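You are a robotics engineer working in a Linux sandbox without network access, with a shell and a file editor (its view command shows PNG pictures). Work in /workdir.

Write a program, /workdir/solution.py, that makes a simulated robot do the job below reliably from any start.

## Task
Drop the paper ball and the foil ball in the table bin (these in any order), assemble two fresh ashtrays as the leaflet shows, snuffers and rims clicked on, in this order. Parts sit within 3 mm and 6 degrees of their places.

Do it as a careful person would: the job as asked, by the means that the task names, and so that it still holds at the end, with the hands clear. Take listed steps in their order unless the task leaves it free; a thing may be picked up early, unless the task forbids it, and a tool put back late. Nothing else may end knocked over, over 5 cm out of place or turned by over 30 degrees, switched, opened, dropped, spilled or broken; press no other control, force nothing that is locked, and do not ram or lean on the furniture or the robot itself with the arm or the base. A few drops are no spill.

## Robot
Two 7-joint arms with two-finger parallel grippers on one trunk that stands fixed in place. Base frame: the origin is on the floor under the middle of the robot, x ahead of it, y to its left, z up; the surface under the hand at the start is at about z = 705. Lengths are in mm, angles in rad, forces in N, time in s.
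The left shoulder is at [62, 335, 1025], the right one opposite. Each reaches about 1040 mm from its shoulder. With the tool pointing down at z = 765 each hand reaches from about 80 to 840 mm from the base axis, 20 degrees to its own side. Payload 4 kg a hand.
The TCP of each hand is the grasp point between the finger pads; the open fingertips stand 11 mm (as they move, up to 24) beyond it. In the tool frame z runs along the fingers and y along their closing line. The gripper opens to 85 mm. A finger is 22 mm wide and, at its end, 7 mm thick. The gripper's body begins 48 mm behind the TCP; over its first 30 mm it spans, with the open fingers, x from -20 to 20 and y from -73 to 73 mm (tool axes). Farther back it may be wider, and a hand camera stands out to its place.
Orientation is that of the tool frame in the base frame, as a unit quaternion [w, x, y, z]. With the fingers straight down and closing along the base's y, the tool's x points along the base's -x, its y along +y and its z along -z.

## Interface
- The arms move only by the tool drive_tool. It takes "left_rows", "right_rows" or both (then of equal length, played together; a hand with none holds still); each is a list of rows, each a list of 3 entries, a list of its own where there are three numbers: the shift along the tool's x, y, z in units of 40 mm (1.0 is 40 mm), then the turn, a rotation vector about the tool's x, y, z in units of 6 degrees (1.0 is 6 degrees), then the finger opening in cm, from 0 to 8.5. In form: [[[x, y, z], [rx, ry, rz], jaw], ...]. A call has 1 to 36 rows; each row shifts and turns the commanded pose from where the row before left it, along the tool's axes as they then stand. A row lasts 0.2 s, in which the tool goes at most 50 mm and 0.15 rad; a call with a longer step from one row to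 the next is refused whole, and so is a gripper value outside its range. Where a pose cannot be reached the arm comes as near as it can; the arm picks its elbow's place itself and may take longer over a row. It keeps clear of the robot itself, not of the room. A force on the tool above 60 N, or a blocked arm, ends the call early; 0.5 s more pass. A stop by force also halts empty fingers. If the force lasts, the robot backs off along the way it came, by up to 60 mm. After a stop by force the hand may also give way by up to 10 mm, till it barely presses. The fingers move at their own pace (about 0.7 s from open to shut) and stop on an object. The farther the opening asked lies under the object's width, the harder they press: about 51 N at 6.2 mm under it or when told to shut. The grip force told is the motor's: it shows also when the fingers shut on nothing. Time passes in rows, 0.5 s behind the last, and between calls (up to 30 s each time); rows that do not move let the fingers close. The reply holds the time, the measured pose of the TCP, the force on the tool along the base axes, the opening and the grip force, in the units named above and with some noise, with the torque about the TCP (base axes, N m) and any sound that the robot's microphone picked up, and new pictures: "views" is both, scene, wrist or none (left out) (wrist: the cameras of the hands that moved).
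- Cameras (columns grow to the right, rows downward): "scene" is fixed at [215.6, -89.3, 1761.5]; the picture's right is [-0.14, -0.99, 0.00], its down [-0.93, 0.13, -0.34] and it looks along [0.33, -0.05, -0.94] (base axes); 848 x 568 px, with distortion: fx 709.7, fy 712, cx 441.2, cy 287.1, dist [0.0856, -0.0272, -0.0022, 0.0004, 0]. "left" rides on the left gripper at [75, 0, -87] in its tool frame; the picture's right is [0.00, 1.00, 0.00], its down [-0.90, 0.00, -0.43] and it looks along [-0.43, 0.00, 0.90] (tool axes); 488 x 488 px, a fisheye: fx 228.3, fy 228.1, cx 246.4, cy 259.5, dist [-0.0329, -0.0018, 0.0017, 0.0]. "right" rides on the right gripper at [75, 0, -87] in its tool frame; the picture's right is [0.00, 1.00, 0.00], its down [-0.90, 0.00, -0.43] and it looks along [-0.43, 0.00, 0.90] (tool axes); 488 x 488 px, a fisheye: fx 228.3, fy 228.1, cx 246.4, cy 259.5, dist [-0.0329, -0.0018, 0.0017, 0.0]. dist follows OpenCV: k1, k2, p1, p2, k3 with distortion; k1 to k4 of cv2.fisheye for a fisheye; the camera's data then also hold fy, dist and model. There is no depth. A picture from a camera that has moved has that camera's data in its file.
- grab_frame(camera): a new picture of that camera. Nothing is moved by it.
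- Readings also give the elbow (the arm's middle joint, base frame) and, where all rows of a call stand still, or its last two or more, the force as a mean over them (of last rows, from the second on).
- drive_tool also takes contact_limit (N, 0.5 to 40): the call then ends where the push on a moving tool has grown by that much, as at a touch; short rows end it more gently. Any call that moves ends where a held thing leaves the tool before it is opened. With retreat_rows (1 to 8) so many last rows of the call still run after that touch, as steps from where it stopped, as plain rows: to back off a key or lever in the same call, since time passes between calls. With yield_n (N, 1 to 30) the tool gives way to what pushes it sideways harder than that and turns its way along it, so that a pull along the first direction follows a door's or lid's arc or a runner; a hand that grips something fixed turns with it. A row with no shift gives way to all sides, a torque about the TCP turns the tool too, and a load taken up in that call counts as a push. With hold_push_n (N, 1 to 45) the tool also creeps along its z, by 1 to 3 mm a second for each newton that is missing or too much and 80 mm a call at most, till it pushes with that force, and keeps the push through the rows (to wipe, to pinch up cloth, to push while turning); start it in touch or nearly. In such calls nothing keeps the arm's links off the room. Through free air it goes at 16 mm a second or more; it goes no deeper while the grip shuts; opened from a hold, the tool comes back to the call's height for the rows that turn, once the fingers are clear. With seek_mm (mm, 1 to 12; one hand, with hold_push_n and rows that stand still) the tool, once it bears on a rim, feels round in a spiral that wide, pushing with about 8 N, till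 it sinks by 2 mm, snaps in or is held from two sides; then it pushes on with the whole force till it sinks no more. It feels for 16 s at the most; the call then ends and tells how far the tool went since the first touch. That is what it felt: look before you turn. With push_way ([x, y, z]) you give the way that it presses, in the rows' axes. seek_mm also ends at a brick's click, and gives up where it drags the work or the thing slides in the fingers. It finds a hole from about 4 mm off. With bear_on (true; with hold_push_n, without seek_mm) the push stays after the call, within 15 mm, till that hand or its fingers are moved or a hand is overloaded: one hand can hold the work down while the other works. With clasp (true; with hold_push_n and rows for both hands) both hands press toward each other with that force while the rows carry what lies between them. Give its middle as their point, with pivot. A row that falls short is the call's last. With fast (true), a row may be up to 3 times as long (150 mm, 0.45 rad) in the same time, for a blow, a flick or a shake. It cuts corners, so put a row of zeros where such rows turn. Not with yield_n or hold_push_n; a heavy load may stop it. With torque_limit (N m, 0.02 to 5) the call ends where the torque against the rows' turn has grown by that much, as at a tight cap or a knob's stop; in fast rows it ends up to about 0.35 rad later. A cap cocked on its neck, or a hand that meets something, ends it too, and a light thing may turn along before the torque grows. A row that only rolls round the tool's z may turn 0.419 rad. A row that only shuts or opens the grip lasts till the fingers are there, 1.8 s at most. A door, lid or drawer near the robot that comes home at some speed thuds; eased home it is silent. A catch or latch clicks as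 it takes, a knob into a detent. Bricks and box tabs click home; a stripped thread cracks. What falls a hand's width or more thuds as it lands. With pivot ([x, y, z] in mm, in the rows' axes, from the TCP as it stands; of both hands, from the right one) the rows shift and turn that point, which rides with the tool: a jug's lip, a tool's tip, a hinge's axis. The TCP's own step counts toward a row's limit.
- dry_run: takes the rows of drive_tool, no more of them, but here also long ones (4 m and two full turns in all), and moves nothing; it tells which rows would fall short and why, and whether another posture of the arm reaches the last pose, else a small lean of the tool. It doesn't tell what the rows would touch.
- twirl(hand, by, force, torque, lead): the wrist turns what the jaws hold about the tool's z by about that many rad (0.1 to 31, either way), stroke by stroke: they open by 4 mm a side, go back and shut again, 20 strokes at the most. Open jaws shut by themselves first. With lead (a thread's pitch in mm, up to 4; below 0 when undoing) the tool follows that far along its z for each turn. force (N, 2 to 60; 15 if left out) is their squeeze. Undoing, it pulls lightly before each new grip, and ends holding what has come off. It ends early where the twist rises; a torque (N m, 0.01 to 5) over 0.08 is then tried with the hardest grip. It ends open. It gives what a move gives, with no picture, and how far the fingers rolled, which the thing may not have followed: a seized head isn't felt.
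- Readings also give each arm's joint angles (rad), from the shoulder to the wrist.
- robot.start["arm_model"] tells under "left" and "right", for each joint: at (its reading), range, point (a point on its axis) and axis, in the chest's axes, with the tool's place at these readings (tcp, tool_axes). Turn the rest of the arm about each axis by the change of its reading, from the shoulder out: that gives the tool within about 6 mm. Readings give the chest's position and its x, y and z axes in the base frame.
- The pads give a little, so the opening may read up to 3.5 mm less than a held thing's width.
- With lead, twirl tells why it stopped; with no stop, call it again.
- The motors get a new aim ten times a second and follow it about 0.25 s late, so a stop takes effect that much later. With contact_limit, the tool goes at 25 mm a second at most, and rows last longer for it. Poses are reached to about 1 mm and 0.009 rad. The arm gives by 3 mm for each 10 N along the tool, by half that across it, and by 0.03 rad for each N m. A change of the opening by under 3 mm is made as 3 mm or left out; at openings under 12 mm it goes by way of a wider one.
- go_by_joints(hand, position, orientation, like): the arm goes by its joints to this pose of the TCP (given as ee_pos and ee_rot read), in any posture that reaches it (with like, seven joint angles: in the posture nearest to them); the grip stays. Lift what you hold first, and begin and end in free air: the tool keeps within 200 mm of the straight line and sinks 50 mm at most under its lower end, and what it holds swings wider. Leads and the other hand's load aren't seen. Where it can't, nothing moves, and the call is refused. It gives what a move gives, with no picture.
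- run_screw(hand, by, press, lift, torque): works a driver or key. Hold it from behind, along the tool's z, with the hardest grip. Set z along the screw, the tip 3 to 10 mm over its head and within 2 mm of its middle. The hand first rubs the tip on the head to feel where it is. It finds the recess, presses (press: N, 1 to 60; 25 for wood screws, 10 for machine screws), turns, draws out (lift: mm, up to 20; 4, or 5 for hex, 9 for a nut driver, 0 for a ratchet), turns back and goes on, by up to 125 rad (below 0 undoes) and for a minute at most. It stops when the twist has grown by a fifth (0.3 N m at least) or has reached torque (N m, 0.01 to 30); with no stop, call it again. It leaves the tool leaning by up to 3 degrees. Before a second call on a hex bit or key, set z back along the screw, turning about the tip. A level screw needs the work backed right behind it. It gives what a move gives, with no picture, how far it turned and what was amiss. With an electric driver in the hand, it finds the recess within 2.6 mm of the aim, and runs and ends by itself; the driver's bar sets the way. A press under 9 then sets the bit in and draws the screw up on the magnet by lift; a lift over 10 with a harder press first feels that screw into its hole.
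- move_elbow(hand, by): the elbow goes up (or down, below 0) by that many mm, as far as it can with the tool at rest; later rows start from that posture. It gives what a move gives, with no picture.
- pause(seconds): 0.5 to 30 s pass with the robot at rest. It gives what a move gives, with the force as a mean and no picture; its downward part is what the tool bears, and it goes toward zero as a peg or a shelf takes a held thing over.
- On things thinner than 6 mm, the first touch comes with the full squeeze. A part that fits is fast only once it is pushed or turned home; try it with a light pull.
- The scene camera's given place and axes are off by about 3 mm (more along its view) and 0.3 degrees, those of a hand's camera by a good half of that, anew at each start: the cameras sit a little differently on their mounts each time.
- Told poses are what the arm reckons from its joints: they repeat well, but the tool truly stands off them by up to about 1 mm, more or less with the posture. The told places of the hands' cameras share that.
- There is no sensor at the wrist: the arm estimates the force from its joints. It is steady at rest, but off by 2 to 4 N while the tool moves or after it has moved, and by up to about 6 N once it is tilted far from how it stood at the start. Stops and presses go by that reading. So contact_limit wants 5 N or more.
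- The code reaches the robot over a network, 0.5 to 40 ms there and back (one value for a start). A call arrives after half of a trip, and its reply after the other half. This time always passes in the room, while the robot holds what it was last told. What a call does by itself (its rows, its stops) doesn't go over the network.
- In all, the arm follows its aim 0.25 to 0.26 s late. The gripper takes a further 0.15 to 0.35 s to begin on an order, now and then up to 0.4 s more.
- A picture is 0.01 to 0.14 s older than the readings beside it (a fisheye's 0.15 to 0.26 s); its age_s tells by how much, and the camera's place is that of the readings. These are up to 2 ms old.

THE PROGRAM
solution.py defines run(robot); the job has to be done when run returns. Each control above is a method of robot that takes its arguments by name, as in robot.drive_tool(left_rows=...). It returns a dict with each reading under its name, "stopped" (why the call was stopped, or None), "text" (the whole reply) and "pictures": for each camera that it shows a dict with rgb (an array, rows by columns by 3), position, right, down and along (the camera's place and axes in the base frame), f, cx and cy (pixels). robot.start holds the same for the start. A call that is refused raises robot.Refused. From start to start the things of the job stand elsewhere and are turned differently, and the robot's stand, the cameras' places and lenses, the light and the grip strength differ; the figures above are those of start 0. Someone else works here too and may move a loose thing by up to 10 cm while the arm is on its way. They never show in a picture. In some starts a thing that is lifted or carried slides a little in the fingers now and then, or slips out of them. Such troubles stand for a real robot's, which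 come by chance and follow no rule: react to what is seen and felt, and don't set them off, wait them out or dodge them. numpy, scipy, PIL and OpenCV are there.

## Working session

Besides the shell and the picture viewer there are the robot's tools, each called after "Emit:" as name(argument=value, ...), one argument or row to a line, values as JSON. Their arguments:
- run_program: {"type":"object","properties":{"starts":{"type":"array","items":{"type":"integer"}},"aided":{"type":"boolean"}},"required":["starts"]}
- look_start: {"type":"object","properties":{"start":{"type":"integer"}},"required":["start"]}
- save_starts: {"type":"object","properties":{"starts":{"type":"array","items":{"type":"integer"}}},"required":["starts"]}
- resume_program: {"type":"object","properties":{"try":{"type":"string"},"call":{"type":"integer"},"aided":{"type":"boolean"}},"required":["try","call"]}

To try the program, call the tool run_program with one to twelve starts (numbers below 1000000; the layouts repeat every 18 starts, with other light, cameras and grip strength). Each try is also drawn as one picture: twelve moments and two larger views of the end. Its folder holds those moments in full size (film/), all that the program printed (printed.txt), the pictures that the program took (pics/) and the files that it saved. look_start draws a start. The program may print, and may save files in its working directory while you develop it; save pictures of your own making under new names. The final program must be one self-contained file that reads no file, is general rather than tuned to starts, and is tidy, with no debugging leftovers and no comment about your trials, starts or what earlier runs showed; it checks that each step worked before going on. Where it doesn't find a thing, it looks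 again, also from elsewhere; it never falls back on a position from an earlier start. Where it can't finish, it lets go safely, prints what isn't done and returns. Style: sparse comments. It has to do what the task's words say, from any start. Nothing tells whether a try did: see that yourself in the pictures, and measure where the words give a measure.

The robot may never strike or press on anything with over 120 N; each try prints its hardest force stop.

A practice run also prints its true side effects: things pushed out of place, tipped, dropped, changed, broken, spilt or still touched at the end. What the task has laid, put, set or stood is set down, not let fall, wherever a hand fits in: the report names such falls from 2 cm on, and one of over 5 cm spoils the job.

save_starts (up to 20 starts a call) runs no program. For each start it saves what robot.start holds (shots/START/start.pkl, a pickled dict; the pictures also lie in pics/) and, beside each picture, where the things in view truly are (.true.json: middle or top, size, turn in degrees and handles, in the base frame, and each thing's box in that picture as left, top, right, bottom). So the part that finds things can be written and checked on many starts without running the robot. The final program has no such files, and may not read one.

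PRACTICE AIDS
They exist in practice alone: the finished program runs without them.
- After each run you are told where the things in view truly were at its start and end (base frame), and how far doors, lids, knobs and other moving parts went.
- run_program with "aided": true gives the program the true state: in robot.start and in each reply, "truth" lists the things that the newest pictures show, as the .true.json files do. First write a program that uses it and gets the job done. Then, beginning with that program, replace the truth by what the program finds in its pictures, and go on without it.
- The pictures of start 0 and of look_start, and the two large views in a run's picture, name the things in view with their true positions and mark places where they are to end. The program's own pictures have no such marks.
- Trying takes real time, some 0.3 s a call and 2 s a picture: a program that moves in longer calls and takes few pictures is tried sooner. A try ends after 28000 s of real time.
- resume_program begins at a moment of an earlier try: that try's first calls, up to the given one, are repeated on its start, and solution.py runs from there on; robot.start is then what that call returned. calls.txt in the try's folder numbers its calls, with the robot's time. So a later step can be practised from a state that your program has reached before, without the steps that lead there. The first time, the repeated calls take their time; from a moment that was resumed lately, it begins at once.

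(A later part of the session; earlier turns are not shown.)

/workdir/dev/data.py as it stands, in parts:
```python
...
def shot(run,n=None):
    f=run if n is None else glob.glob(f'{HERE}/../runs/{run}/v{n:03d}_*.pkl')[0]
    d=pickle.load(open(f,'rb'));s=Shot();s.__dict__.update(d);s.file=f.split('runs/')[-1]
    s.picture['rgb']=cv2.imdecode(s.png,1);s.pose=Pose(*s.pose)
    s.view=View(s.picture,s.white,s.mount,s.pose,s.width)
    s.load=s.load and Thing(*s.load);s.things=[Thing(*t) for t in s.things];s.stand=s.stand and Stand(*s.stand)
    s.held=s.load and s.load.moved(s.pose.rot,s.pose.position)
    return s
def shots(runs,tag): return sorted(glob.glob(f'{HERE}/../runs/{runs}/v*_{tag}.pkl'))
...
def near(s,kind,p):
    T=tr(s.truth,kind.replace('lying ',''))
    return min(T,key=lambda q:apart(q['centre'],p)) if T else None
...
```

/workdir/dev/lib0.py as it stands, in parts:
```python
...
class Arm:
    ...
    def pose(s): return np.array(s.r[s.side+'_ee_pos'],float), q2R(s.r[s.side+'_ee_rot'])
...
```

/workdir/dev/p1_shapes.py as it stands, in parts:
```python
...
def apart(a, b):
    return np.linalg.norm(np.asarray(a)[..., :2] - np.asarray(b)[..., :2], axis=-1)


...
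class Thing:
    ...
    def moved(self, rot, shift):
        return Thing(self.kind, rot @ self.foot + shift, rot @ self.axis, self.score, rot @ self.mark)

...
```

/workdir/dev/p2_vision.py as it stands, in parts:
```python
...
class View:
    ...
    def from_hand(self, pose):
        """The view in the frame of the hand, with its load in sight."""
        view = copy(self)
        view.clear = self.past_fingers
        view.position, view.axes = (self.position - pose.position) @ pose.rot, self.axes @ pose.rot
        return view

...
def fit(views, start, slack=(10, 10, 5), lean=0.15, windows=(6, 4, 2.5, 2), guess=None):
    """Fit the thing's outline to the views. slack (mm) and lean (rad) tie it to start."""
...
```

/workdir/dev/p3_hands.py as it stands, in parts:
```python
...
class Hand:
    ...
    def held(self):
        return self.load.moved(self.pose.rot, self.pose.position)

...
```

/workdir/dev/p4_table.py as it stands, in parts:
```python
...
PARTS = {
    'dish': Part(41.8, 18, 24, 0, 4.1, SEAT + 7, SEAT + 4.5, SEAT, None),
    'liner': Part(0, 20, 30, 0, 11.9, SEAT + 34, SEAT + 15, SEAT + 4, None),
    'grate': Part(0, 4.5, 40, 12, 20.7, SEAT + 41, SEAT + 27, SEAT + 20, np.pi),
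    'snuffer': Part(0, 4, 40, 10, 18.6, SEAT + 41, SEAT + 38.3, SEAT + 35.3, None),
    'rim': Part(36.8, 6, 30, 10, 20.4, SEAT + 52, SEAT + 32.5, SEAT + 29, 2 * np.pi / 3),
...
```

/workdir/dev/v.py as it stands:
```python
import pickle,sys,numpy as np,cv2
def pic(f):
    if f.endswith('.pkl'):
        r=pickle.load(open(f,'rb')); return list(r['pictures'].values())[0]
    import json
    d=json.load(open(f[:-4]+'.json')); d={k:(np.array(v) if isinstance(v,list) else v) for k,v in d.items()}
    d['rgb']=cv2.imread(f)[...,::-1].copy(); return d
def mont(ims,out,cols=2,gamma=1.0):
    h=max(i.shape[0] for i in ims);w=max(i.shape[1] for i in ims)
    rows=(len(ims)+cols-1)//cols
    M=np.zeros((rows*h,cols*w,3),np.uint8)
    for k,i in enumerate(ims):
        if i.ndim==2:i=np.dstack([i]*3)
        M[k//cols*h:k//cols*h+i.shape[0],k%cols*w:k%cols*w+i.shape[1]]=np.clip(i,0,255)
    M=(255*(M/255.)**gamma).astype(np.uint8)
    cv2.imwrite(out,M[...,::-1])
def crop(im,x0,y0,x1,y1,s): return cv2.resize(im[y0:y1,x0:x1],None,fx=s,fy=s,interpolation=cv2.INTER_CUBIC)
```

Emit:
run_program(
  starts=[72,74,84,85,89,91,97,101],
  aided=true,
)

```text
start 72: the program ran to its end; ended at 914 s after 636 calls; force stops 0; side effects: none; picture: runs/017_start72/film.png
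truly, at the start (base frame, mm): paper ball middle [677.0, -50.0, 720.0], turned -92.0 degrees; table bin middle [683.0, -288.0, 755.0], turned -87.0 degrees; foil ball middle [643.0, -178.0, 716.0], turned -17.0 degrees; ashtray stand middle [493.0, -90.0, 716.0], turned -81.0 degrees; steel dish middle [436.0, 141.0, 730.0], turned -92.0 degrees; black liner middle [577.0, 154.0, 731.0], turned 0.0 degrees; steel grate middle [558.0, 269.0, 720.0], turned -92.0 degrees; steel dish middle [440.0, -302.0, 730.0], turned -90.0 degrees; black liner middle [558.0, -302.0, 731.0], turned -90.0 degrees; steel grate middle [558.0, -434.0, 720.0], turned -90.0 degrees; brass snuffer middle [515.0, 87.0, 722.0], turned 88.0 degrees; notched rim middle [443.0, 273.0, 720.0], turned 178.0 degrees; brass snuffer middle [517.0, -513.0, 714.0], turned -4.0 degrees; notched rim middle [443.0, -434.0, 720.0], turned 180.0 degrees; green parts board middle [498.0, -368.0, 709.0], turned -90.0 degrees; ashtray middle [698.0, -497.0, 724.0], turned -166.0 degrees
truly, at the end (base frame, mm): paper ball middle [685.0, -291.0, 720.0], turned -163.0 degrees; table bin middle [683.0, -288.0, 755.0], turned -87.0 degrees; foil ball middle [675.0, -314.0, 719.0], turned -92.0 degrees; ashtray stand middle [493.0, -90.0, 716.0], turned -81.0 degrees; steel dish middle [485.0, -35.0, 738.0], turned 178.0 degrees; black liner middle [486.0, -36.0, 743.0], turned -79.0 degrees; steel grate middle [486.0, -35.0, 748.0], turned 99.0 degrees; steel dish middle [503.0, -145.0, 738.0], turned -50.0 degrees; black liner middle [504.0, -145.0, 743.0], turned -2.0 degrees; steel grate middle [504.0, -145.0, 748.0], turned -80.0 degrees; brass snuffer middle [486.0, -36.0, 764.0], turned 10.0 degrees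; notched rim middle [485.0, -35.0, 757.0], turned 39.0 degrees; brass snuffer middle [504.0, -145.0, 764.0], turned -88.0 degrees; notched rim middle [503.0, -145.0, 757.0], turned -80.0 degrees; green parts board middle [496.0, 205.0, 709.0], turned -92.0 degrees; green parts board middle [498.0, -368.0, 709.0], turned -90.0 degrees
408 DROP rim; 410 M x; 519 DROP stack; 520 M x; 535 M fingers do not get round the snuffer; 630 DROP rim; 631 M x; 664 upside; 730 DROP near; 732 M x; 854 turn rim

start 74: the program ran to its end; ended at 847 s after 594 calls; force stops 0; side effects: none; picture: runs/017_start74/film.png
truly, at the start (base frame, mm): paper ball middle [639.0, 139.0, 720.0], turned -98.0 degrees; table bin middle [629.0, -102.0, 755.0], turned -86.0 degrees; foil ball middle [591.0, 13.0, 716.0], turned -47.0 degrees; ashtray stand middle [480.0, 110.0, 716.0], turned -87.0 degrees; steel dish middle [372.0, 360.0, 730.0], turned 103.0 degrees; black liner middle [565.0, 299.0, 730.0], turned 169.0 degrees; steel grate middle [548.0, 410.0, 720.0], turned 163.0 degrees; steel dish middle [367.0, -92.0, 730.0], turned 54.0 degrees; black liner middle [508.0, -102.0, 731.0], turned -90.0 degrees; steel grate middle [508.0, -234.0, 720.0], turned -90.0 degrees; brass snuffer middle [390.0, 228.0, 714.0], turned 175.0 degrees; notched rim middle [424.0, 483.0, 720.0], turned 169.0 degrees; brass snuffer middle [489.0, -316.0, 714.0], turned 0.0 degrees; notched rim middle [393.0, -234.0, 720.0], turned -180.0 degrees; green parts board middle [448.0, 368.0, 709.0], turned -90.0 degrees; green parts board middle [448.0, -168.0, 709.0], turned -90.0 degrees
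truly, at the end (base frame, mm): paper ball middle [650.0, -98.0, 721.0], turned -142.0 degrees; table bin middle [629.0, -102.0, 755.0], turned -86.0 degrees; foil ball middle [639.0, -135.0, 720.0], turned 58.0 degrees; ashtray stand middle [475.0, 110.0, 716.0], turned -90.0 degrees; steel dish middle [474.0, 166.0, 738.0], turned 51.0 degrees; black liner middle [473.0, 165.0, 743.0], turned 86.0 degrees; steel grate middle [473.0, 165.0, 748.0], turned 91.0 degrees; steel dish middle [475.0, 55.0, 738.0], turned 132.0 degrees; black liner middle [476.0, 54.0, 743.0], turned -21.0 degrees; steel grate middle [476.0, 55.0, 748.0], turned -90.0 degrees; brass snuffer middle [422.0, 420.0, 722.0], turned 16.0 degrees; notched rim middle [454.0, 409.0, 728.0], turned 47.0 degrees; brass snuffer middle [476.0, 54.0, 764.0], turned 26.0 degrees; notched rim middle [464.0, -201.0, 720.0], turned -169.0 degrees; green parts board middle [448.0, -168.0, 709.0], turned -90.0 degrees; green parts board middle [448.0, 367.0, 709.0], turned -90.0 degrees
Stopped, as the x. Not done: the left snuffer, the right rim, the left rim.
399 DROP rim; 401 M x; 473 DROP near; 474 M x; 627 DROP rim; 629 M x; 763 DROP rim; 764 M x

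start 84: the program ran to its end; ended at 762 s after 543 calls; force stops 0; side effects: none; picture: runs/017_start84/film.png
truly, at the start (base frame, mm): paper ball middle [577.0, 14.0, 720.0], turned -77.0 degrees; table bin middle [631.0, -167.0, 755.0], turned -86.0 degrees; foil ball middle [565.0, -34.0, 720.0], turned 19.0 degrees; ashtray stand middle [428.0, -5.0, 716.0], turned -90.0 degrees; steel dish middle [390.0, 202.0, 730.0], turned -90.0 degrees; black liner middle [532.0, 221.0, 731.0], turned -31.0 degrees; steel grate middle [546.0, 355.0, 720.0], turned 61.0 degrees; steel dish middle [379.0, -224.0, 730.0], turned -87.0 degrees; black liner middle [491.0, -201.0, 731.0], turned -165.0 degrees; steel grate middle [498.0, -393.0, 720.0], turned 2.0 degrees; brass snuffer middle [452.0, 268.0, 722.0], turned 180.0 degrees; notched rim middle [402.0, 370.0, 720.0], turned 27.0 degrees; brass snuffer middle [533.0, -273.0, 722.0], turned 12.0 degrees; notched rim middle [371.0, -400.0, 719.0], turned 4.0 degrees; green parts board middle [448.0, 268.0, 709.0], turned -90.0 degrees; green parts board middle [441.0, -287.0, 709.0], turned -87.0 degrees
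truly, at the end (base frame, mm): paper ball middle [620.0, -166.0, 721.0], turned -95.0 degrees; table bin middle [631.0, -167.0, 755.0], turned -86.0 degrees; foil ball middle [630.0, -134.0, 721.0], turned -51.0 degrees; ashtray stand middle [428.0, -5.0, 716.0], turned -90.0 degrees; steel dish middle [429.0, 51.0, 738.0], turned 159.0 degrees; black liner middle [430.0, 50.0, 743.0], turned -121.0 degrees; steel grate middle [430.0, 51.0, 748.0], turned -91.0 degrees; steel dish middle [428.0, -60.0, 738.0], turned -67.0 degrees; black liner middle [429.0, -60.0, 743.0], turned -84.0 degrees; steel grate middle [429.0, -59.0, 748.0], turned 89.0 degrees; brass snuffer middle [430.0, 50.0, 764.0], turned -123.0 degrees; notched rim middle [429.0, 51.0, 757.0], turned -89.0 degrees; brass snuffer middle [429.0, -60.0, 764.0], turned -42.0 degrees; notched rim middle [428.0, -60.0, 757.0], turned 148.0 degrees; green parts board middle [441.0, -287.0, 709.0], turned -87.0 degrees; green parts board middle [448.0, 268.0, 709.0], turned -90.0 degrees
103 M paper ball is not where it was seen; 348 DROP stack; 349 M x; 397 DROP rim; 399 M x; 435 upside; 567 M snuffer slipped out; 588 DROP near; 590 M x

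start 85: the program ran to its end; ended at 838 s after 583 calls; force stops 0; side effects: none; picture: runs/017_start85/film.png
truly, at the start (base frame, mm): paper ball middle [767.0, -60.0, 720.0], turned -91.0 degrees; table bin middle [720.0, -286.0, 755.0], turned -91.0 degrees; foil ball middle [783.0, -187.0, 716.0], turned 36.0 degrees; ashtray stand middle [573.0, -100.0, 716.0], turned -90.0 degrees; steel dish middle [522.0, 88.0, 730.0], turned -95.0 degrees; black liner middle [646.0, 94.0, 731.0], turned -60.0 degrees; steel grate middle [613.0, 256.0, 720.0], turned -77.0 degrees; steel dish middle [484.0, -291.0, 730.0], turned -91.0 degrees; black liner middle [602.0, -293.0, 731.0], turned -91.0 degrees; steel grate middle [599.0, -425.0, 720.0], turned -91.0 degrees; brass snuffer middle [552.0, 168.0, 722.0], turned 180.0 degrees; notched rim middle [467.0, 221.0, 720.0], turned -113.0 degrees; brass snuffer middle [544.0, -358.0, 722.0], turned 179.0 degrees; notched rim middle [477.0, -452.0, 720.0], turned -118.0 degrees; green parts board middle [548.0, 168.0, 709.0], turned -90.0 degrees; green parts board middle [540.0, -358.0, 709.0], turned -91.0 degrees
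truly, at the end (base frame, mm): paper ball middle [716.0, -263.0, 721.0], turned -158.0 degrees; table bin middle [720.0, -286.0, 755.0], turned -91.0 degrees; foil ball middle [728.0, -312.0, 719.0], turned -106.0 degrees; ashtray stand middle [573.0, -100.0, 716.0], turned -90.0 degrees; steel dish middle [574.0, -45.0, 738.0], turned 174.0 degrees; black liner middle [575.0, -45.0, 743.0], turned -142.0 degrees; steel grate middle [575.0, -45.0, 748.0], turned -90.0 degrees; steel dish middle [573.0, -156.0, 738.0], turned -53.0 degrees; black liner middle [574.0, -155.0, 743.0], turned -11.0 degrees; steel grate middle [574.0, -155.0, 748.0], turned 90.0 degrees; brass snuffer middle [575.0, -45.0, 764.0], turned 161.0 degrees; notched rim middle [574.0, -45.0, 757.0], turned 148.0 degrees; brass snuffer middle [574.0, -155.0, 764.0], turned -131.0 degrees; notched rim middle [573.0, -156.0, 757.0], turned 31.0 degrees; green parts board middle [548.0, 168.0, 709.0], turned -90.0 degrees; green parts board middle [540.0, -358.0, 709.0], turned -91.0 degrees
313 turn grate; 367 DROP stack; 368 M x; 393 M lying snuffer was missed; 470 DROP near; 472 M x; 565 DROP stack; 566 M x; 674 DROP rim; 676 M x

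start 89: the program ran to its end; ended at 559 s after 376 calls; force stops 0; side effects: none; picture: runs/017_start89/film.png
truly, at the start (base frame, mm): paper ball middle [751.0, -42.0, 720.0], turned -61.0 degrees; table bin middle [729.0, -235.0, 755.0], turned -92.0 degrees; foil ball middle [777.0, -87.0, 720.0], turned -61.0 degrees; ashtray stand middle [557.0, -52.0, 716.0], turned -88.0 degrees; steel dish middle [474.0, 140.0, 730.0], turned 86.0 degrees; black liner middle [605.0, 137.0, 731.0], turned 154.0 degrees; steel grate middle [642.0, 289.0, 720.0], turned -88.0 degrees; steel dish middle [490.0, -252.0, 730.0], turned -90.0 degrees; black liner middle [608.0, -252.0, 731.0], turned -90.0 degrees; steel grate middle [608.0, -384.0, 720.0], turned -90.0 degrees; brass snuffer middle [583.0, 214.0, 722.0], turned -176.0 degrees; notched rim middle [454.0, 351.0, 718.0], turned 149.0 degrees; brass snuffer middle [506.0, -340.0, 722.0], turned 53.0 degrees; notched rim middle [493.0, -439.0, 720.0], turned -1.0 degrees; green parts board middle [536.0, 222.0, 709.0], turned -89.0 degrees; green parts board middle [548.0, -318.0, 709.0], turned -90.0 degrees
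truly, at the end (base frame, mm): paper ball middle [734.0, -230.0, 720.0], turned -56.0 degrees; table bin middle [729.0, -235.0, 755.0], turned -92.0 degrees; foil ball middle [748.0, -256.0, 721.0], turned 76.0 degrees; ashtray stand middle [557.0, -52.0, 716.0], turned -88.0 degrees; steel dish middle [555.0, 3.0, 738.0], turned -13.0 degrees; black liner middle [555.0, 3.0, 743.0], turned 74.0 degrees; steel grate middle [554.0, 3.0, 748.0], turned 93.0 degrees; steel dish middle [560.0, -107.0, 738.0], turned 20.0 degrees; black liner middle [560.0, -107.0, 743.0], turned 0.0 degrees; steel grate middle [560.0, -107.0, 748.0], turned -88.0 degrees; brass snuffer middle [583.0, 214.0, 722.0], turned -176.0 degrees; notched rim middle [454.0, 351.0, 718.0], turned 149.0 degrees; brass snuffer middle [612.0, -341.0, 722.0], turned 108.0 degrees; notched rim middle [513.0, -225.0, 720.0], turned 0.0 degrees; green parts board middle [536.0, 222.0, 709.0], turned -89.0 degrees; green parts board middle [548.0, -318.0, 709.0], turned -90.0 degrees
Stopped, as the right arm finds no working posture. Not done: the right snuffer, the left snuffer, the right rim, the left rim.
90 M foil ball was missed; 386 DROP rim; 387 M x; 421 upside; 443 upside

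start 91: the program ran to its end; ended at 1085 s after 793 calls; force stops 0; side effects: none; picture: runs/017_start91/film.png
truly, at the start (base frame, mm): paper ball middle [755.0, -70.0, 720.0], turned -76.0 degrees; table bin middle [726.0, -280.0, 755.0], turned -86.0 degrees; foil ball middle [748.0, -127.0, 720.0], turned 45.0 degrees; ashtray stand middle [581.0, -104.0, 716.0], turned -87.0 degrees; steel dish middle [493.0, 85.0, 730.0], turned -15.0 degrees; black liner middle [608.0, 102.0, 731.0], turned -90.0 degrees; steel grate middle [633.0, 252.0, 720.0], turned 44.0 degrees; steel dish middle [483.0, -297.0, 730.0], turned -91.0 degrees; black liner middle [601.0, -299.0, 731.0], turned -91.0 degrees; steel grate middle [599.0, -431.0, 720.0], turned -91.0 degrees; brass snuffer middle [534.0, 201.0, 722.0], turned -15.0 degrees; notched rim middle [483.0, 292.0, 719.0], turned 174.0 degrees; brass snuffer middle [544.0, -364.0, 722.0], turned 179.0 degrees; notched rim middle [452.0, -430.0, 720.0], turned -158.0 degrees; green parts board middle [548.0, 168.0, 709.0], turned -90.0 degrees; green parts board middle [540.0, -364.0, 709.0], turned -91.0 degrees
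truly, at the end (base frame, mm): paper ball middle [730.0, -286.0, 721.0], turned -163.0 degrees; table bin middle [726.0, -280.0, 755.0], turned -86.0 degrees; foil ball middle [737.0, -312.0, 721.0], turned 54.0 degrees; ashtray stand middle [583.0, -108.0, 716.0], turned -87.0 degrees; steel dish middle [580.0, -53.0, 738.0], turned -107.0 degrees; black liner middle [580.0, -53.0, 743.0], turned -172.0 degrees; steel grate middle [579.0, -53.0, 748.0], turned -88.0 degrees; steel dish middle [586.0, -164.0, 738.0], turned -50.0 degrees; black liner middle [587.0, -163.0, 743.0], turned 0.0 degrees; steel grate middle [587.0, -164.0, 748.0], turned 94.0 degrees; brass snuffer middle [580.0, -53.0, 764.0], turned -48.0 degrees; notched rim middle [580.0, -53.0, 757.0], turned 154.0 degrees; brass snuffer middle [587.0, -163.0, 764.0], turned -54.0 degrees; notched rim middle [586.0, -164.0, 757.0], turned -89.0 degrees; green parts board middle [548.0, 168.0, 709.0], turned -90.0 degrees; green parts board middle [541.0, -367.0, 709.0], turned -92.0 degrees
203 M dish does not go into its place; 258 M dish does not go into its place; 525 DROP near; 526 M x; 545 DROP near; 547 M x; 569 M fingers do not get round the lying snuffer; 592 M lying snuffer slipped out; 729 DROP stack; 731 M x; 839 DROP stack; 841 M x; 861 M fingers do not get round the lying snuffer; 971 turn grate

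start 97: the program ran to its end; ended at 1175 s after 858 calls; force stops 0; side effects: none; picture: runs/017_start97/film.png
truly, at the start (base frame, mm): paper ball middle [753.0, -66.0, 720.0], turned -90.0 degrees; table bin middle [730.0, -255.0, 755.0], turned -91.0 degrees; foil ball middle [697.0, -42.0, 716.0], turned 22.0 degrees; ashtray stand middle [570.0, -54.0, 716.0], turned -90.0 degrees; steel dish middle [490.0, 152.0, 730.0], turned -90.0 degrees; black liner middle [646.0, 134.0, 731.0], turned 19.0 degrees; steel grate middle [644.0, 273.0, 720.0], turned -87.0 degrees; steel dish middle [490.0, -252.0, 730.0], turned -90.0 degrees; black liner middle [608.0, -252.0, 731.0], turned -90.0 degrees; steel grate middle [608.0, -384.0, 720.0], turned -90.0 degrees; brass snuffer middle [602.0, 364.0, 714.0], turned 177.0 degrees; notched rim middle [469.0, 316.0, 719.0], turned -51.0 degrees; brass snuffer middle [552.0, -318.0, 722.0], turned 180.0 degrees; notched rim middle [465.0, -411.0, 720.0], turned -139.0 degrees; green parts board middle [548.0, 218.0, 709.0], turned -90.0 degrees; paper tissue middle [775.0, 210.0, 706.0], its own corners [[859.0, 314.0, 706.0], [671.0, 294.0, 705.0], [691.0, 105.0, 706.0], [879.0, 125.0, 706.0]], 100% lying open
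truly, at the end (base frame, mm): paper ball middle [729.0, -254.0, 720.0], turned -161.0 degrees; table bin middle [730.0, -255.0, 755.0], turned -91.0 degrees; foil ball middle [748.0, -272.0, 720.0], turned -56.0 degrees; ashtray stand middle [570.0, -54.0, 716.0], turned -90.0 degrees; steel dish middle [570.0, 1.0, 738.0], turned 169.0 degrees; black liner middle [570.0, 1.0, 743.0], turned -61.0 degrees; steel grate middle [569.0, 1.0, 748.0], turned -90.0 degrees; steel dish middle [570.0, -109.0, 738.0], turned -50.0 degrees; black liner middle [571.0, -109.0, 743.0], turned -20.0 degrees; steel grate middle [571.0, -109.0, 748.0], turned 90.0 degrees; brass snuffer middle [568.0, 239.0, 722.0], turned 7.0 degrees; notched rim middle [467.0, 318.0, 719.0], turned -50.0 degrees; brass snuffer middle [571.0, -109.0, 764.0], turned -8.0 degrees; notched rim middle [499.0, -374.0, 720.0], turned -91.0 degrees; green parts board middle [548.0, 218.0, 709.0], turned -90.0 degrees; green parts board middle [548.0, -318.0, 709.0], turned -90.0 degrees
Stopped, as the fingers do not get round the snuffer. Not done: the left snuffer, the right rim, the left rim.
357 DROP rim; 358 M x; 463 DROP stack; 465 M x; 622 DROP near; 624 M x; 703 DROP stack; 705 M x; 720 M fingers do not get round the snuffer; 736 M fingers do not get round the snuffer; 755 M fingers do not get round the snuffer; 779 M fingers do not get round the snuffer; 804 M fingers do not get round the snuffer; 918 M fingers do not get round the snuffer; 936 M fingers do not get round the snuffer; 953 M fingers do not get round the snuffer; 974 M fingers do not get round the snuffer; 1024 M fingers do not get round the snuffer; 1136 M fingers do not get round the snuffer

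start 101: the program ran to its end; ended at 875 s after 598 calls; force stops 0; side effects: none; picture: runs/017_start101/film.png
truly, at the start (base frame, mm): paper ball middle [676.0, 68.0, 720.0], turned -94.0 degrees; table bin middle [680.0, -143.0, 755.0], turned -95.0 degrees; foil ball middle [707.0, 12.0, 720.0], turned -109.0 degrees; ashtray stand middle [514.0, 44.0, 716.0], turned -85.0 degrees; steel dish middle [426.0, 229.0, 730.0], turned -13.0 degrees; black liner middle [590.0, 321.0, 731.0], turned 75.0 degrees; steel grate middle [558.0, 447.0, 719.0], turned 113.0 degrees; steel dish middle [440.0, -152.0, 730.0], turned -90.0 degrees; black liner middle [558.0, -152.0, 731.0], turned -90.0 degrees; steel grate middle [558.0, -284.0, 720.0], turned -90.0 degrees; brass snuffer middle [565.0, 170.0, 714.0], turned 160.0 degrees; notched rim middle [416.0, 441.0, 718.0], turned 120.0 degrees; brass snuffer middle [502.0, -218.0, 722.0], turned 180.0 degrees; notched rim middle [412.0, -293.0, 720.0], turned -116.0 degrees; green parts board middle [498.0, 318.0, 709.0], turned -90.0 degrees; shallow used ashtray middle [675.0, 42.0, 717.0], turned -94.0 degrees
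truly, at the end (base frame, mm): paper ball middle [671.0, -113.0, 720.0], turned 166.0 degrees; table bin middle [680.0, -143.0, 755.0], turned -95.0 degrees; foil ball middle [653.0, -130.0, 720.0], turned -45.0 degrees; ashtray stand middle [514.0, 44.0, 716.0], turned -85.0 degrees; steel dish middle [510.0, 100.0, 738.0], turned -114.0 degrees; black liner middle [511.0, 99.0, 743.0], turned -17.0 degrees; steel grate middle [511.0, 99.0, 748.0], turned 92.0 degrees; steel dish middle [519.0, -11.0, 738.0], turned -60.0 degrees; black liner middle [520.0, -11.0, 743.0], turned -10.0 degrees; steel grate middle [520.0, -11.0, 748.0], turned -85.0 degrees; brass snuffer middle [511.0, 99.0, 764.0], turned 77.0 degrees; notched rim middle [510.0, 100.0, 757.0], turned 35.0 degrees; brass snuffer middle [520.0, -11.0, 764.0], turned -14.0 degrees; notched rim middle [519.0, -11.0, 757.0], turned -82.0 degrees; green parts board middle [501.0, 315.0, 709.0], turned -89.0 degrees; green parts board middle [498.0, -218.0, 709.0], turned -90.0 degrees
342 DROP near; 344 M x; 349 upside; 372 upside; 440 DROP rim; 442 M x; 621 DROP stack; 623 M x; 703 M snuffer slipped out
```

```bash
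cd /workdir/runs; f(){ awk -v a=$2 -v b=$3 '$1>=a&&$1<=b' 017_start$1/log.txt | grep -v " look " | cut -c1-165; }; f 91 130 300 | awk '/feel True/{n++; if(n%6!=1)next} {print}'; echo; grep -h "^ *[0-9.]* c[0-9]* load.*dish" 01[1-7]*/log.txt | python3 -c "
import sys,re,numpy as np
R=[]
for l in sys.stdin:
    b=[[float(x) for x in m.split()] for m in re.findall(r'\[([^\]]*)\]',l)];sc=float(re.search(r'sc ([\d.]+)',l)[1])
    if len(b)>3:R.append(b[0]+b[1]+b[3]+[sc])
R=np.array(R);np.set_printoptions(precision=1,suppress=True);print(len(R));print(np.percentile(R,[0,5,25,50,75,95,100],axis=0))"; tail -12 017_start89/log.txt | cut -c1-170
```

```text
 135.5 c82 in bin True
 135.5 c82 DONE right paper ball cpu 10 
 138.9 c85 located dish [ 482.8 -296.5  729.4] tilt 1.7 sc 0.91 ERR [-0.2  0.5 -0.6] true tilt 0 yaw -91.0
 142.8 c88 measured dish [ 482.9 -296.5  730. ] tilt 0.0 sc 0.90 ERR [-0.1  0.5 -0. ] true tilt 0 yaw -91.0
 148.7 c92  feel False [ 468.4 -257.3  753.9] left [-0.2 -0.1 -0.8] F [-0.4  1.4  2. ] None
 150.4 c93  grip 0.0 3.8 47.1
 154.0 c97 load [  1.2 -41.8 -43.1] [-0.4 -0. ] dish [ 578.2 -254.2  785.6] tilt 0.3 sc 0.93 ERR [0.2 0.8 0.6] true tilt 0 yaw -50.0
 154.0 c97 seat [ 583.8 -158.9  720.6] loadx -6 [-0.   0.5 -0.4] angle -87.2
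 159.6 c102  feel True [ 547.2 -139.2  773. ] left [ 0.  -0.5 16.9] F [-0.9  0.2  1.6] foot 730.0
 181.4 c126  feel True [ 548.  -136.5  773. ] left [ 0.2  1.1 16.9] F [-1.5 -0.9  1.1] foot 730.0
 202.7 c150  feel True [ 548.4 -140.6  772.9] left [ 0.1 -0.  16.8] F [-1.5 -1.   1.4] foot 729.6
 202.7 c150 MISHAP the dish does not go into its place
 205.2 c152  choose look_down cost 10.3 [ 541.  -233.6  814.7] [-0.4  0.2  0.  60. ]
 207.7 c155 load [  2.8 -41.7 -45.1] [-0.9 -0. ] dish [ 578.  -252.3  786.6] tilt 0.5 sc 0.37 ERR [1.  1.7 7.6] true tilt 1 yaw -50.0
 207.7 c155 seat [ 584.5 -160.5  720.7] loadx -6 [-0.   0.5 -0.3] angle -87.2
 230.4 c178  feel True [ 547.7 -141.9  773.1] left [-0.2  0.6 15. ] F [-0.8  0.9  1.7] foot 728.3
 254.4 c202  feel True [ 545.6 -142.4  772.8] left [-0.6  0.9 14.7] F [-1.8 -0.9  1.4] foot 727.7
 258.4 c206 MISHAP the dish does not go into its place
 267.6 c213  grip 12.5 12.9 0.0
 292.7 c235 located dish [ 519.2 -403.3  732.6] tilt 1.4 sc 0.68 ERR [ 0.2  2.7 -6.4] true tilt 13 yaw -109.0
 295.4 c238 measured dish [ 519.  -405.2  738.5] tilt 13.4 sc 0.88 ERR [-0.   0.8 -0.5] true tilt 13 yaw -109.0
 299.8 c240  feel False [ 523.1 -361.7  760.1] left [-1.1  0.3  0.2] F [-1.1  0.1  0.9] None

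95
[[ -2.2 -41.9 -47.8  -2.8   0.   -1.8  -2.5  -1.    0.4]
 [ -1.5 -41.9 -45.2  -0.9  -0.   -1.4  -1.5  -0.6   0.7]
 [ -0.9 -41.8 -42.2  -0.3  -0.   -0.8  -0.5   0.1   0.8]
 [ -0.4 -41.8 -41.5  -0.1   0.   -0.2   0.    0.5   0.9]
 [  0.1   0.  -41.    0.1   0.    0.3   0.5   0.8   1. ]
 [  1.1  41.9 -40.4   0.4   0.    0.9   1.    2.2   1. ]
 [  2.8  41.9 -39.4   1.8   0.    1.2   1.7   7.6   1. ]]
 508.2 c342  grip 10.0 19.6 40.1
 508.9 c343  choose set_down cost 21.8 [ 574.9 -332.4  736.2] [ -0.1 -54.9   0.   -0. ]
 522.1 c347  feel True [ 575.1 -332.2  735.8] left [0.2 0.2 9.6] F [-1.1  3.6 -1. ] foot 712.7
 523.6 c348  grip 27.6 27.6 0.0
 530.1 c352  look 61 locate right [ 593.  -330.   892.2] yaw 20 twist 0.40 [ 0.4  0.8  0.8  1.8  2.4 -0.9 -2.1]
 530.1 c352 located snuffer [ 593.9 -331.   718. ] tilt 0.0 sc 1.00 ERR [ 0.9  1.  -4. ] true tilt 0 yaw 126.0
 532.6 c355  look 62 pick_part right [ 664.3 -303.8  871.1] yaw 20 twist 0.34 [ 0.4  0.9  0.8  1.5  2.4 -1.  -2.2]
 532.6 c355 measured snuffer [ 593.7 -331.   722. ] tilt 0.0 sc 1.00 ERR [0.7 1.  0. ] true tilt 0 yaw 126.0
 537.3 c358  feel False [ 592.9 -330.6  739.9] left [-0.8  0.4 -0.9] F [-1.6 -0.4 -0.6] None
 539.0 c359  grip 10.0 18.5 36.0
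 554.2 c373  feel True [ 613.3 -341.4  740.1] left [-0.2  0.6  9.9] F [-1.1 -0.7  0.6] foot 712.9
 555.6 c374  grip 26.5 26.9 0.2
```

```bash
cd /workdir/dev; cat > t_b.py <<'E'
import os
os.environ['OMP_NUM_THREADS']=os.environ['OPENBLAS_NUM_THREADS']='1'
from data import *
from multiprocessing import Pool
def old(v,L):
    s=fit([v],L,(3,.1,1),(.002,.03));return s if s.score>.35 else L
def new(v,L):
    F=[fit([v],L.moved(np.eye(3),np.array([x,0,z])),(3,.1,1),(.002,.03)) for x,z in ((0,0),(0,-4),(0,-8),(0,-12),(5,-2),(-5,-2))]
    s=max(F,key=lambda t:t.score+.05*(t is F[0]));return s if s.score>.35 else L
def one(f):
    s=shot(f)
    if not s.load or s.load.kind not in PARTS:return []
    q=near(s,s.load.kind,s.held.middle)
    if q is None or apart(q['centre'],s.held.middle)>25:return []
    v=s.view.from_hand(s.pose);true=s.pose.rot.T@(np.array(q['centre'])-s.pose.position);out=[]
    for d in ([0,0,0],[0,0,6],[3,0,10],[-6,0,2]):
        L=s.load.moved(np.eye(3),np.array(d,float));a,b=old(v,L),new(v,L)
        out.append((s.load.kind,tuple(d),s.file,true-s.load.middle,a.middle-true,b.middle-true,a.score,b.score,q['tilt']))
    return out
R=sum(Pool(2).map(one,shots('01[1-7]*','place_part'),10),[])
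for k in PARTS:
    for d in sorted({r[1] for r in R}):
        r=[x for x in R if x[0]==k and x[1]==d]
        print(k,d,len(r),'old',np.percentile([np.linalg.norm(x[4]) for x in r],[50,90,100]),'new',np.percentile([np.linalg.norm(x[5]) for x in r],[50,90,100]))
for x in R:
    if x[1]==(0,0,0) and (np.linalg.norm(x[3])>4 or np.linalg.norm(x[5])>3.2):print(x[0],x[2][:16],*[np.round(y,1) for y in x[3:6]],'%.2f %.2f'%x[6:8],x[8])
E
time python3 t_b.py
```

```text
dish (-6, 0, 2) 95 old [ 1.5   8.23 12.85] new [1.2  1.93 2.63]
dish (0, 0, 0) 95 old [1.18 2.15 7.83] new [1.16 1.92 2.64]
dish (0, 0, 6) 95 old [ 2.51  9.09 15.6 ] new [1.26 1.96 2.62]
dish (3, 0, 10) 95 old [10.51 13.8  21.16] new [1.26 2.15 6.26]
liner (-6, 0, 2) 89 old [1.65 6.55 7.91] new [1.09 2.26 4.27]
liner (0, 0, 0) 89 old [1.   1.72 2.45] new [1.06 2.07 3.79]
liner (0, 0, 6) 89 old [ 2.39  6.07 10.04] new [1.11 3.52 5.79]
liner (3, 0, 10) 89 old [ 9.66 10.72 14.52] new [ 1.5   7.99 14.52]
grate (-6, 0, 2) 82 old [2.99 7.25 8.46] new [1.04 1.85 4.68]
grate (0, 0, 0) 82 old [1.01 1.54 2.68] new [1.01 1.6  3.25]
grate (0, 0, 6) 82 old [2.93 4.72 6.29] new [1.33 2.81 4.22]
grate (3, 0, 10) 82 old [10.03 11.   11.57] new [1.38 2.65 7.93]
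snuffer (-6, 0, 2) 70 old [ 6.27  7.65 12.03] new [ 2.7   8.95 12.88]
snuffer (0, 0, 0) 70 old [0.89 1.56 2.35] new [ 0.97  4.65 12.93]
snuffer (0, 0, 6) 70 old [6.29 6.93 7.94] new [5.46 6.83 7.78]
snuffer (3, 0, 10) 70 old [10.87 11.69 12.61] new [ 2.65  6.74 11.09]
rim (-6, 0, 2) 66 old [5.52 7.19 8.4 ] new [1.08 1.64 2.35]
rim (0, 0, 0) 66 old [1.02 1.63 2.34] new [1.07 1.63 2.34]
rim (0, 0, 6) 66 old [1.91 3.24 5.82] new [1.38 2.84 3.96]
rim (3, 0, 10) 66 old [ 9.92 10.82 11.19] new [1.13 2.01 4.42]
snuffer 011_start39/v051 [ 0.  -0.7 -0.4] [0.1 0.7 0.3] [-2.4  0.7 -3.5] 0.38 0.50 0
snuffer 011_start42/v051 [-1.5 -0.3  0.1] [ 0.3  0.3 -0.2] [-2.2  0.3 -4. ] 0.62 0.88 1
snuffer 011_start48/v052 [ 0.4  0.6 -0.2] [-0.9 -0.6  0.2] [-5.7 -0.6 -7.4] 0.58 0.67 1
snuffer 011_start48/v056 [ 0.7 -0.1  0.3] [-0.9  0.1 -0.2] [-5.5  0.1 -8.5] 0.38 0.79 0
liner 011_start49/v031 [-0.7 -0.2  0.2] [-0.3  0.   0. ] [-1.9  0.1 -3.3] 0.40 0.59 0
snuffer 011_start49/v047 [-0.1  0.5  0.3] [-0.6 -0.5 -0.3] [-3.3 -0.5 -3.9] 0.62 0.71 1
grate 012_start54/v075 [-0.5  0.7 -0.4] [-0.1 -0.8  0.8] [-1.3 -0.8 -2.9] 0.45 0.60 1
snuffer 012_start55/v080 [ 1.3 -0.2 -0.2] [-1.7  0.2  0.2] [-3.4  0.2 -1.9] 0.58 0.67 0
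dish 014_start57/v030 [ 0.5  0.2 -4.1] [ 0.3 -0.3  2. ] [ 0.2 -0.3  1.4] 0.81 0.90 1
dish 014_start57/v031 [-0.   0.9 -8.3] [ 0.3 -0.8  5.5] [-0.1 -1.   1.5] 0.59 0.97 1
liner 014_start57/v041 [-0.9  0.5  0.5] [-0.7 -0.7 -1.8] [-1.4 -0.6 -3.2] 0.59 0.66 1
dish 014_start63/v037 [ 0.5  1.3 -4.7] [-0.7 -1.4  1.3] [-0.8 -1.3  0.2] 0.88 0.97 5
dish 014_start64/v036 [ 0.7 -0.4 -7.3] [0.5 0.4 4.9] [0.2 0.3 2.3] 0.54 0.81 0
dish 014_start64/v043 [-1.  -0.5 -5.7] [0.6 0.5 1.4] [0.6 0.5 1.4] 0.97 0.97 0
liner 014_start64/v047 [-1.2 -0.3 -0.5] [-0.2  0.2  0.5] [-1.4  0.2 -3. ] 0.41 0.60 0
snuffer 014_start66/v064 [ 1.4 -0.9  0.2] [-0.4  0.9 -0.7] [-5.7  0.9 -7.6] 0.71 0.79 0
snuffer 014_start66/v074 [ 0.6 -0.2  0.5] [-0.8  0.1 -0.3] [-5.   0.2 -8.7] 0.50 0.79 1
snuffer 016_start72/v068 [1.6 0.  0.5] [-1.5  0.  -0.5] [-4.2  0.  -3.9] 0.83 0.92 0
snuffer 016_start73/v069 [0.  0.8 0.4] [ 0.1 -0.8  0.1] [  2.8  -0.8 -12.6] 0.42 0.50 0
dish 016_start82/v030 [-0.4 -0.3 -4.7] [0.5 0.3 1.4] [0.5 0.3 1.4] 1.00 1.00 1
dish 016_start85/v026 [ 0.5 -1.8 -7.3] [-0.4  1.7  2.8] [-0.7  1.8  0.8] 0.64 1.00 0
dish 016_start85/v030 [ 1.2  0.5 -6.9] [ 0.1 -0.5  4.1] [-0.7 -0.6 -0.3] 0.55 0.93 1
liner 016_start87/v035 [-0.4 -0.5 -0.4] [0.4 0.5 0.4] [-0.9  0.5 -3.3] 0.00 0.49 1
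liner 017_start72/v035 [-0.8 -0.2 -4. ] [0.8 0.2 0.4] [ 0.3  0.2 -0.8] 0.55 0.65 0
dish 017_start91/v024 [-0.4  0.1 -9.6] [ 1.9 -0.1  7.6] [ 0.3 -0.1  0. ] 0.37 0.94 1
dish 017_start91/v033 [-0.2  0.2 -4.2] [ 0.3 -0.2  1.6] [ 0.2 -0.2  0.8] 0.78 0.95 0
real	0m32.640s
user	1m1.893s
sys	0m2.020s
```

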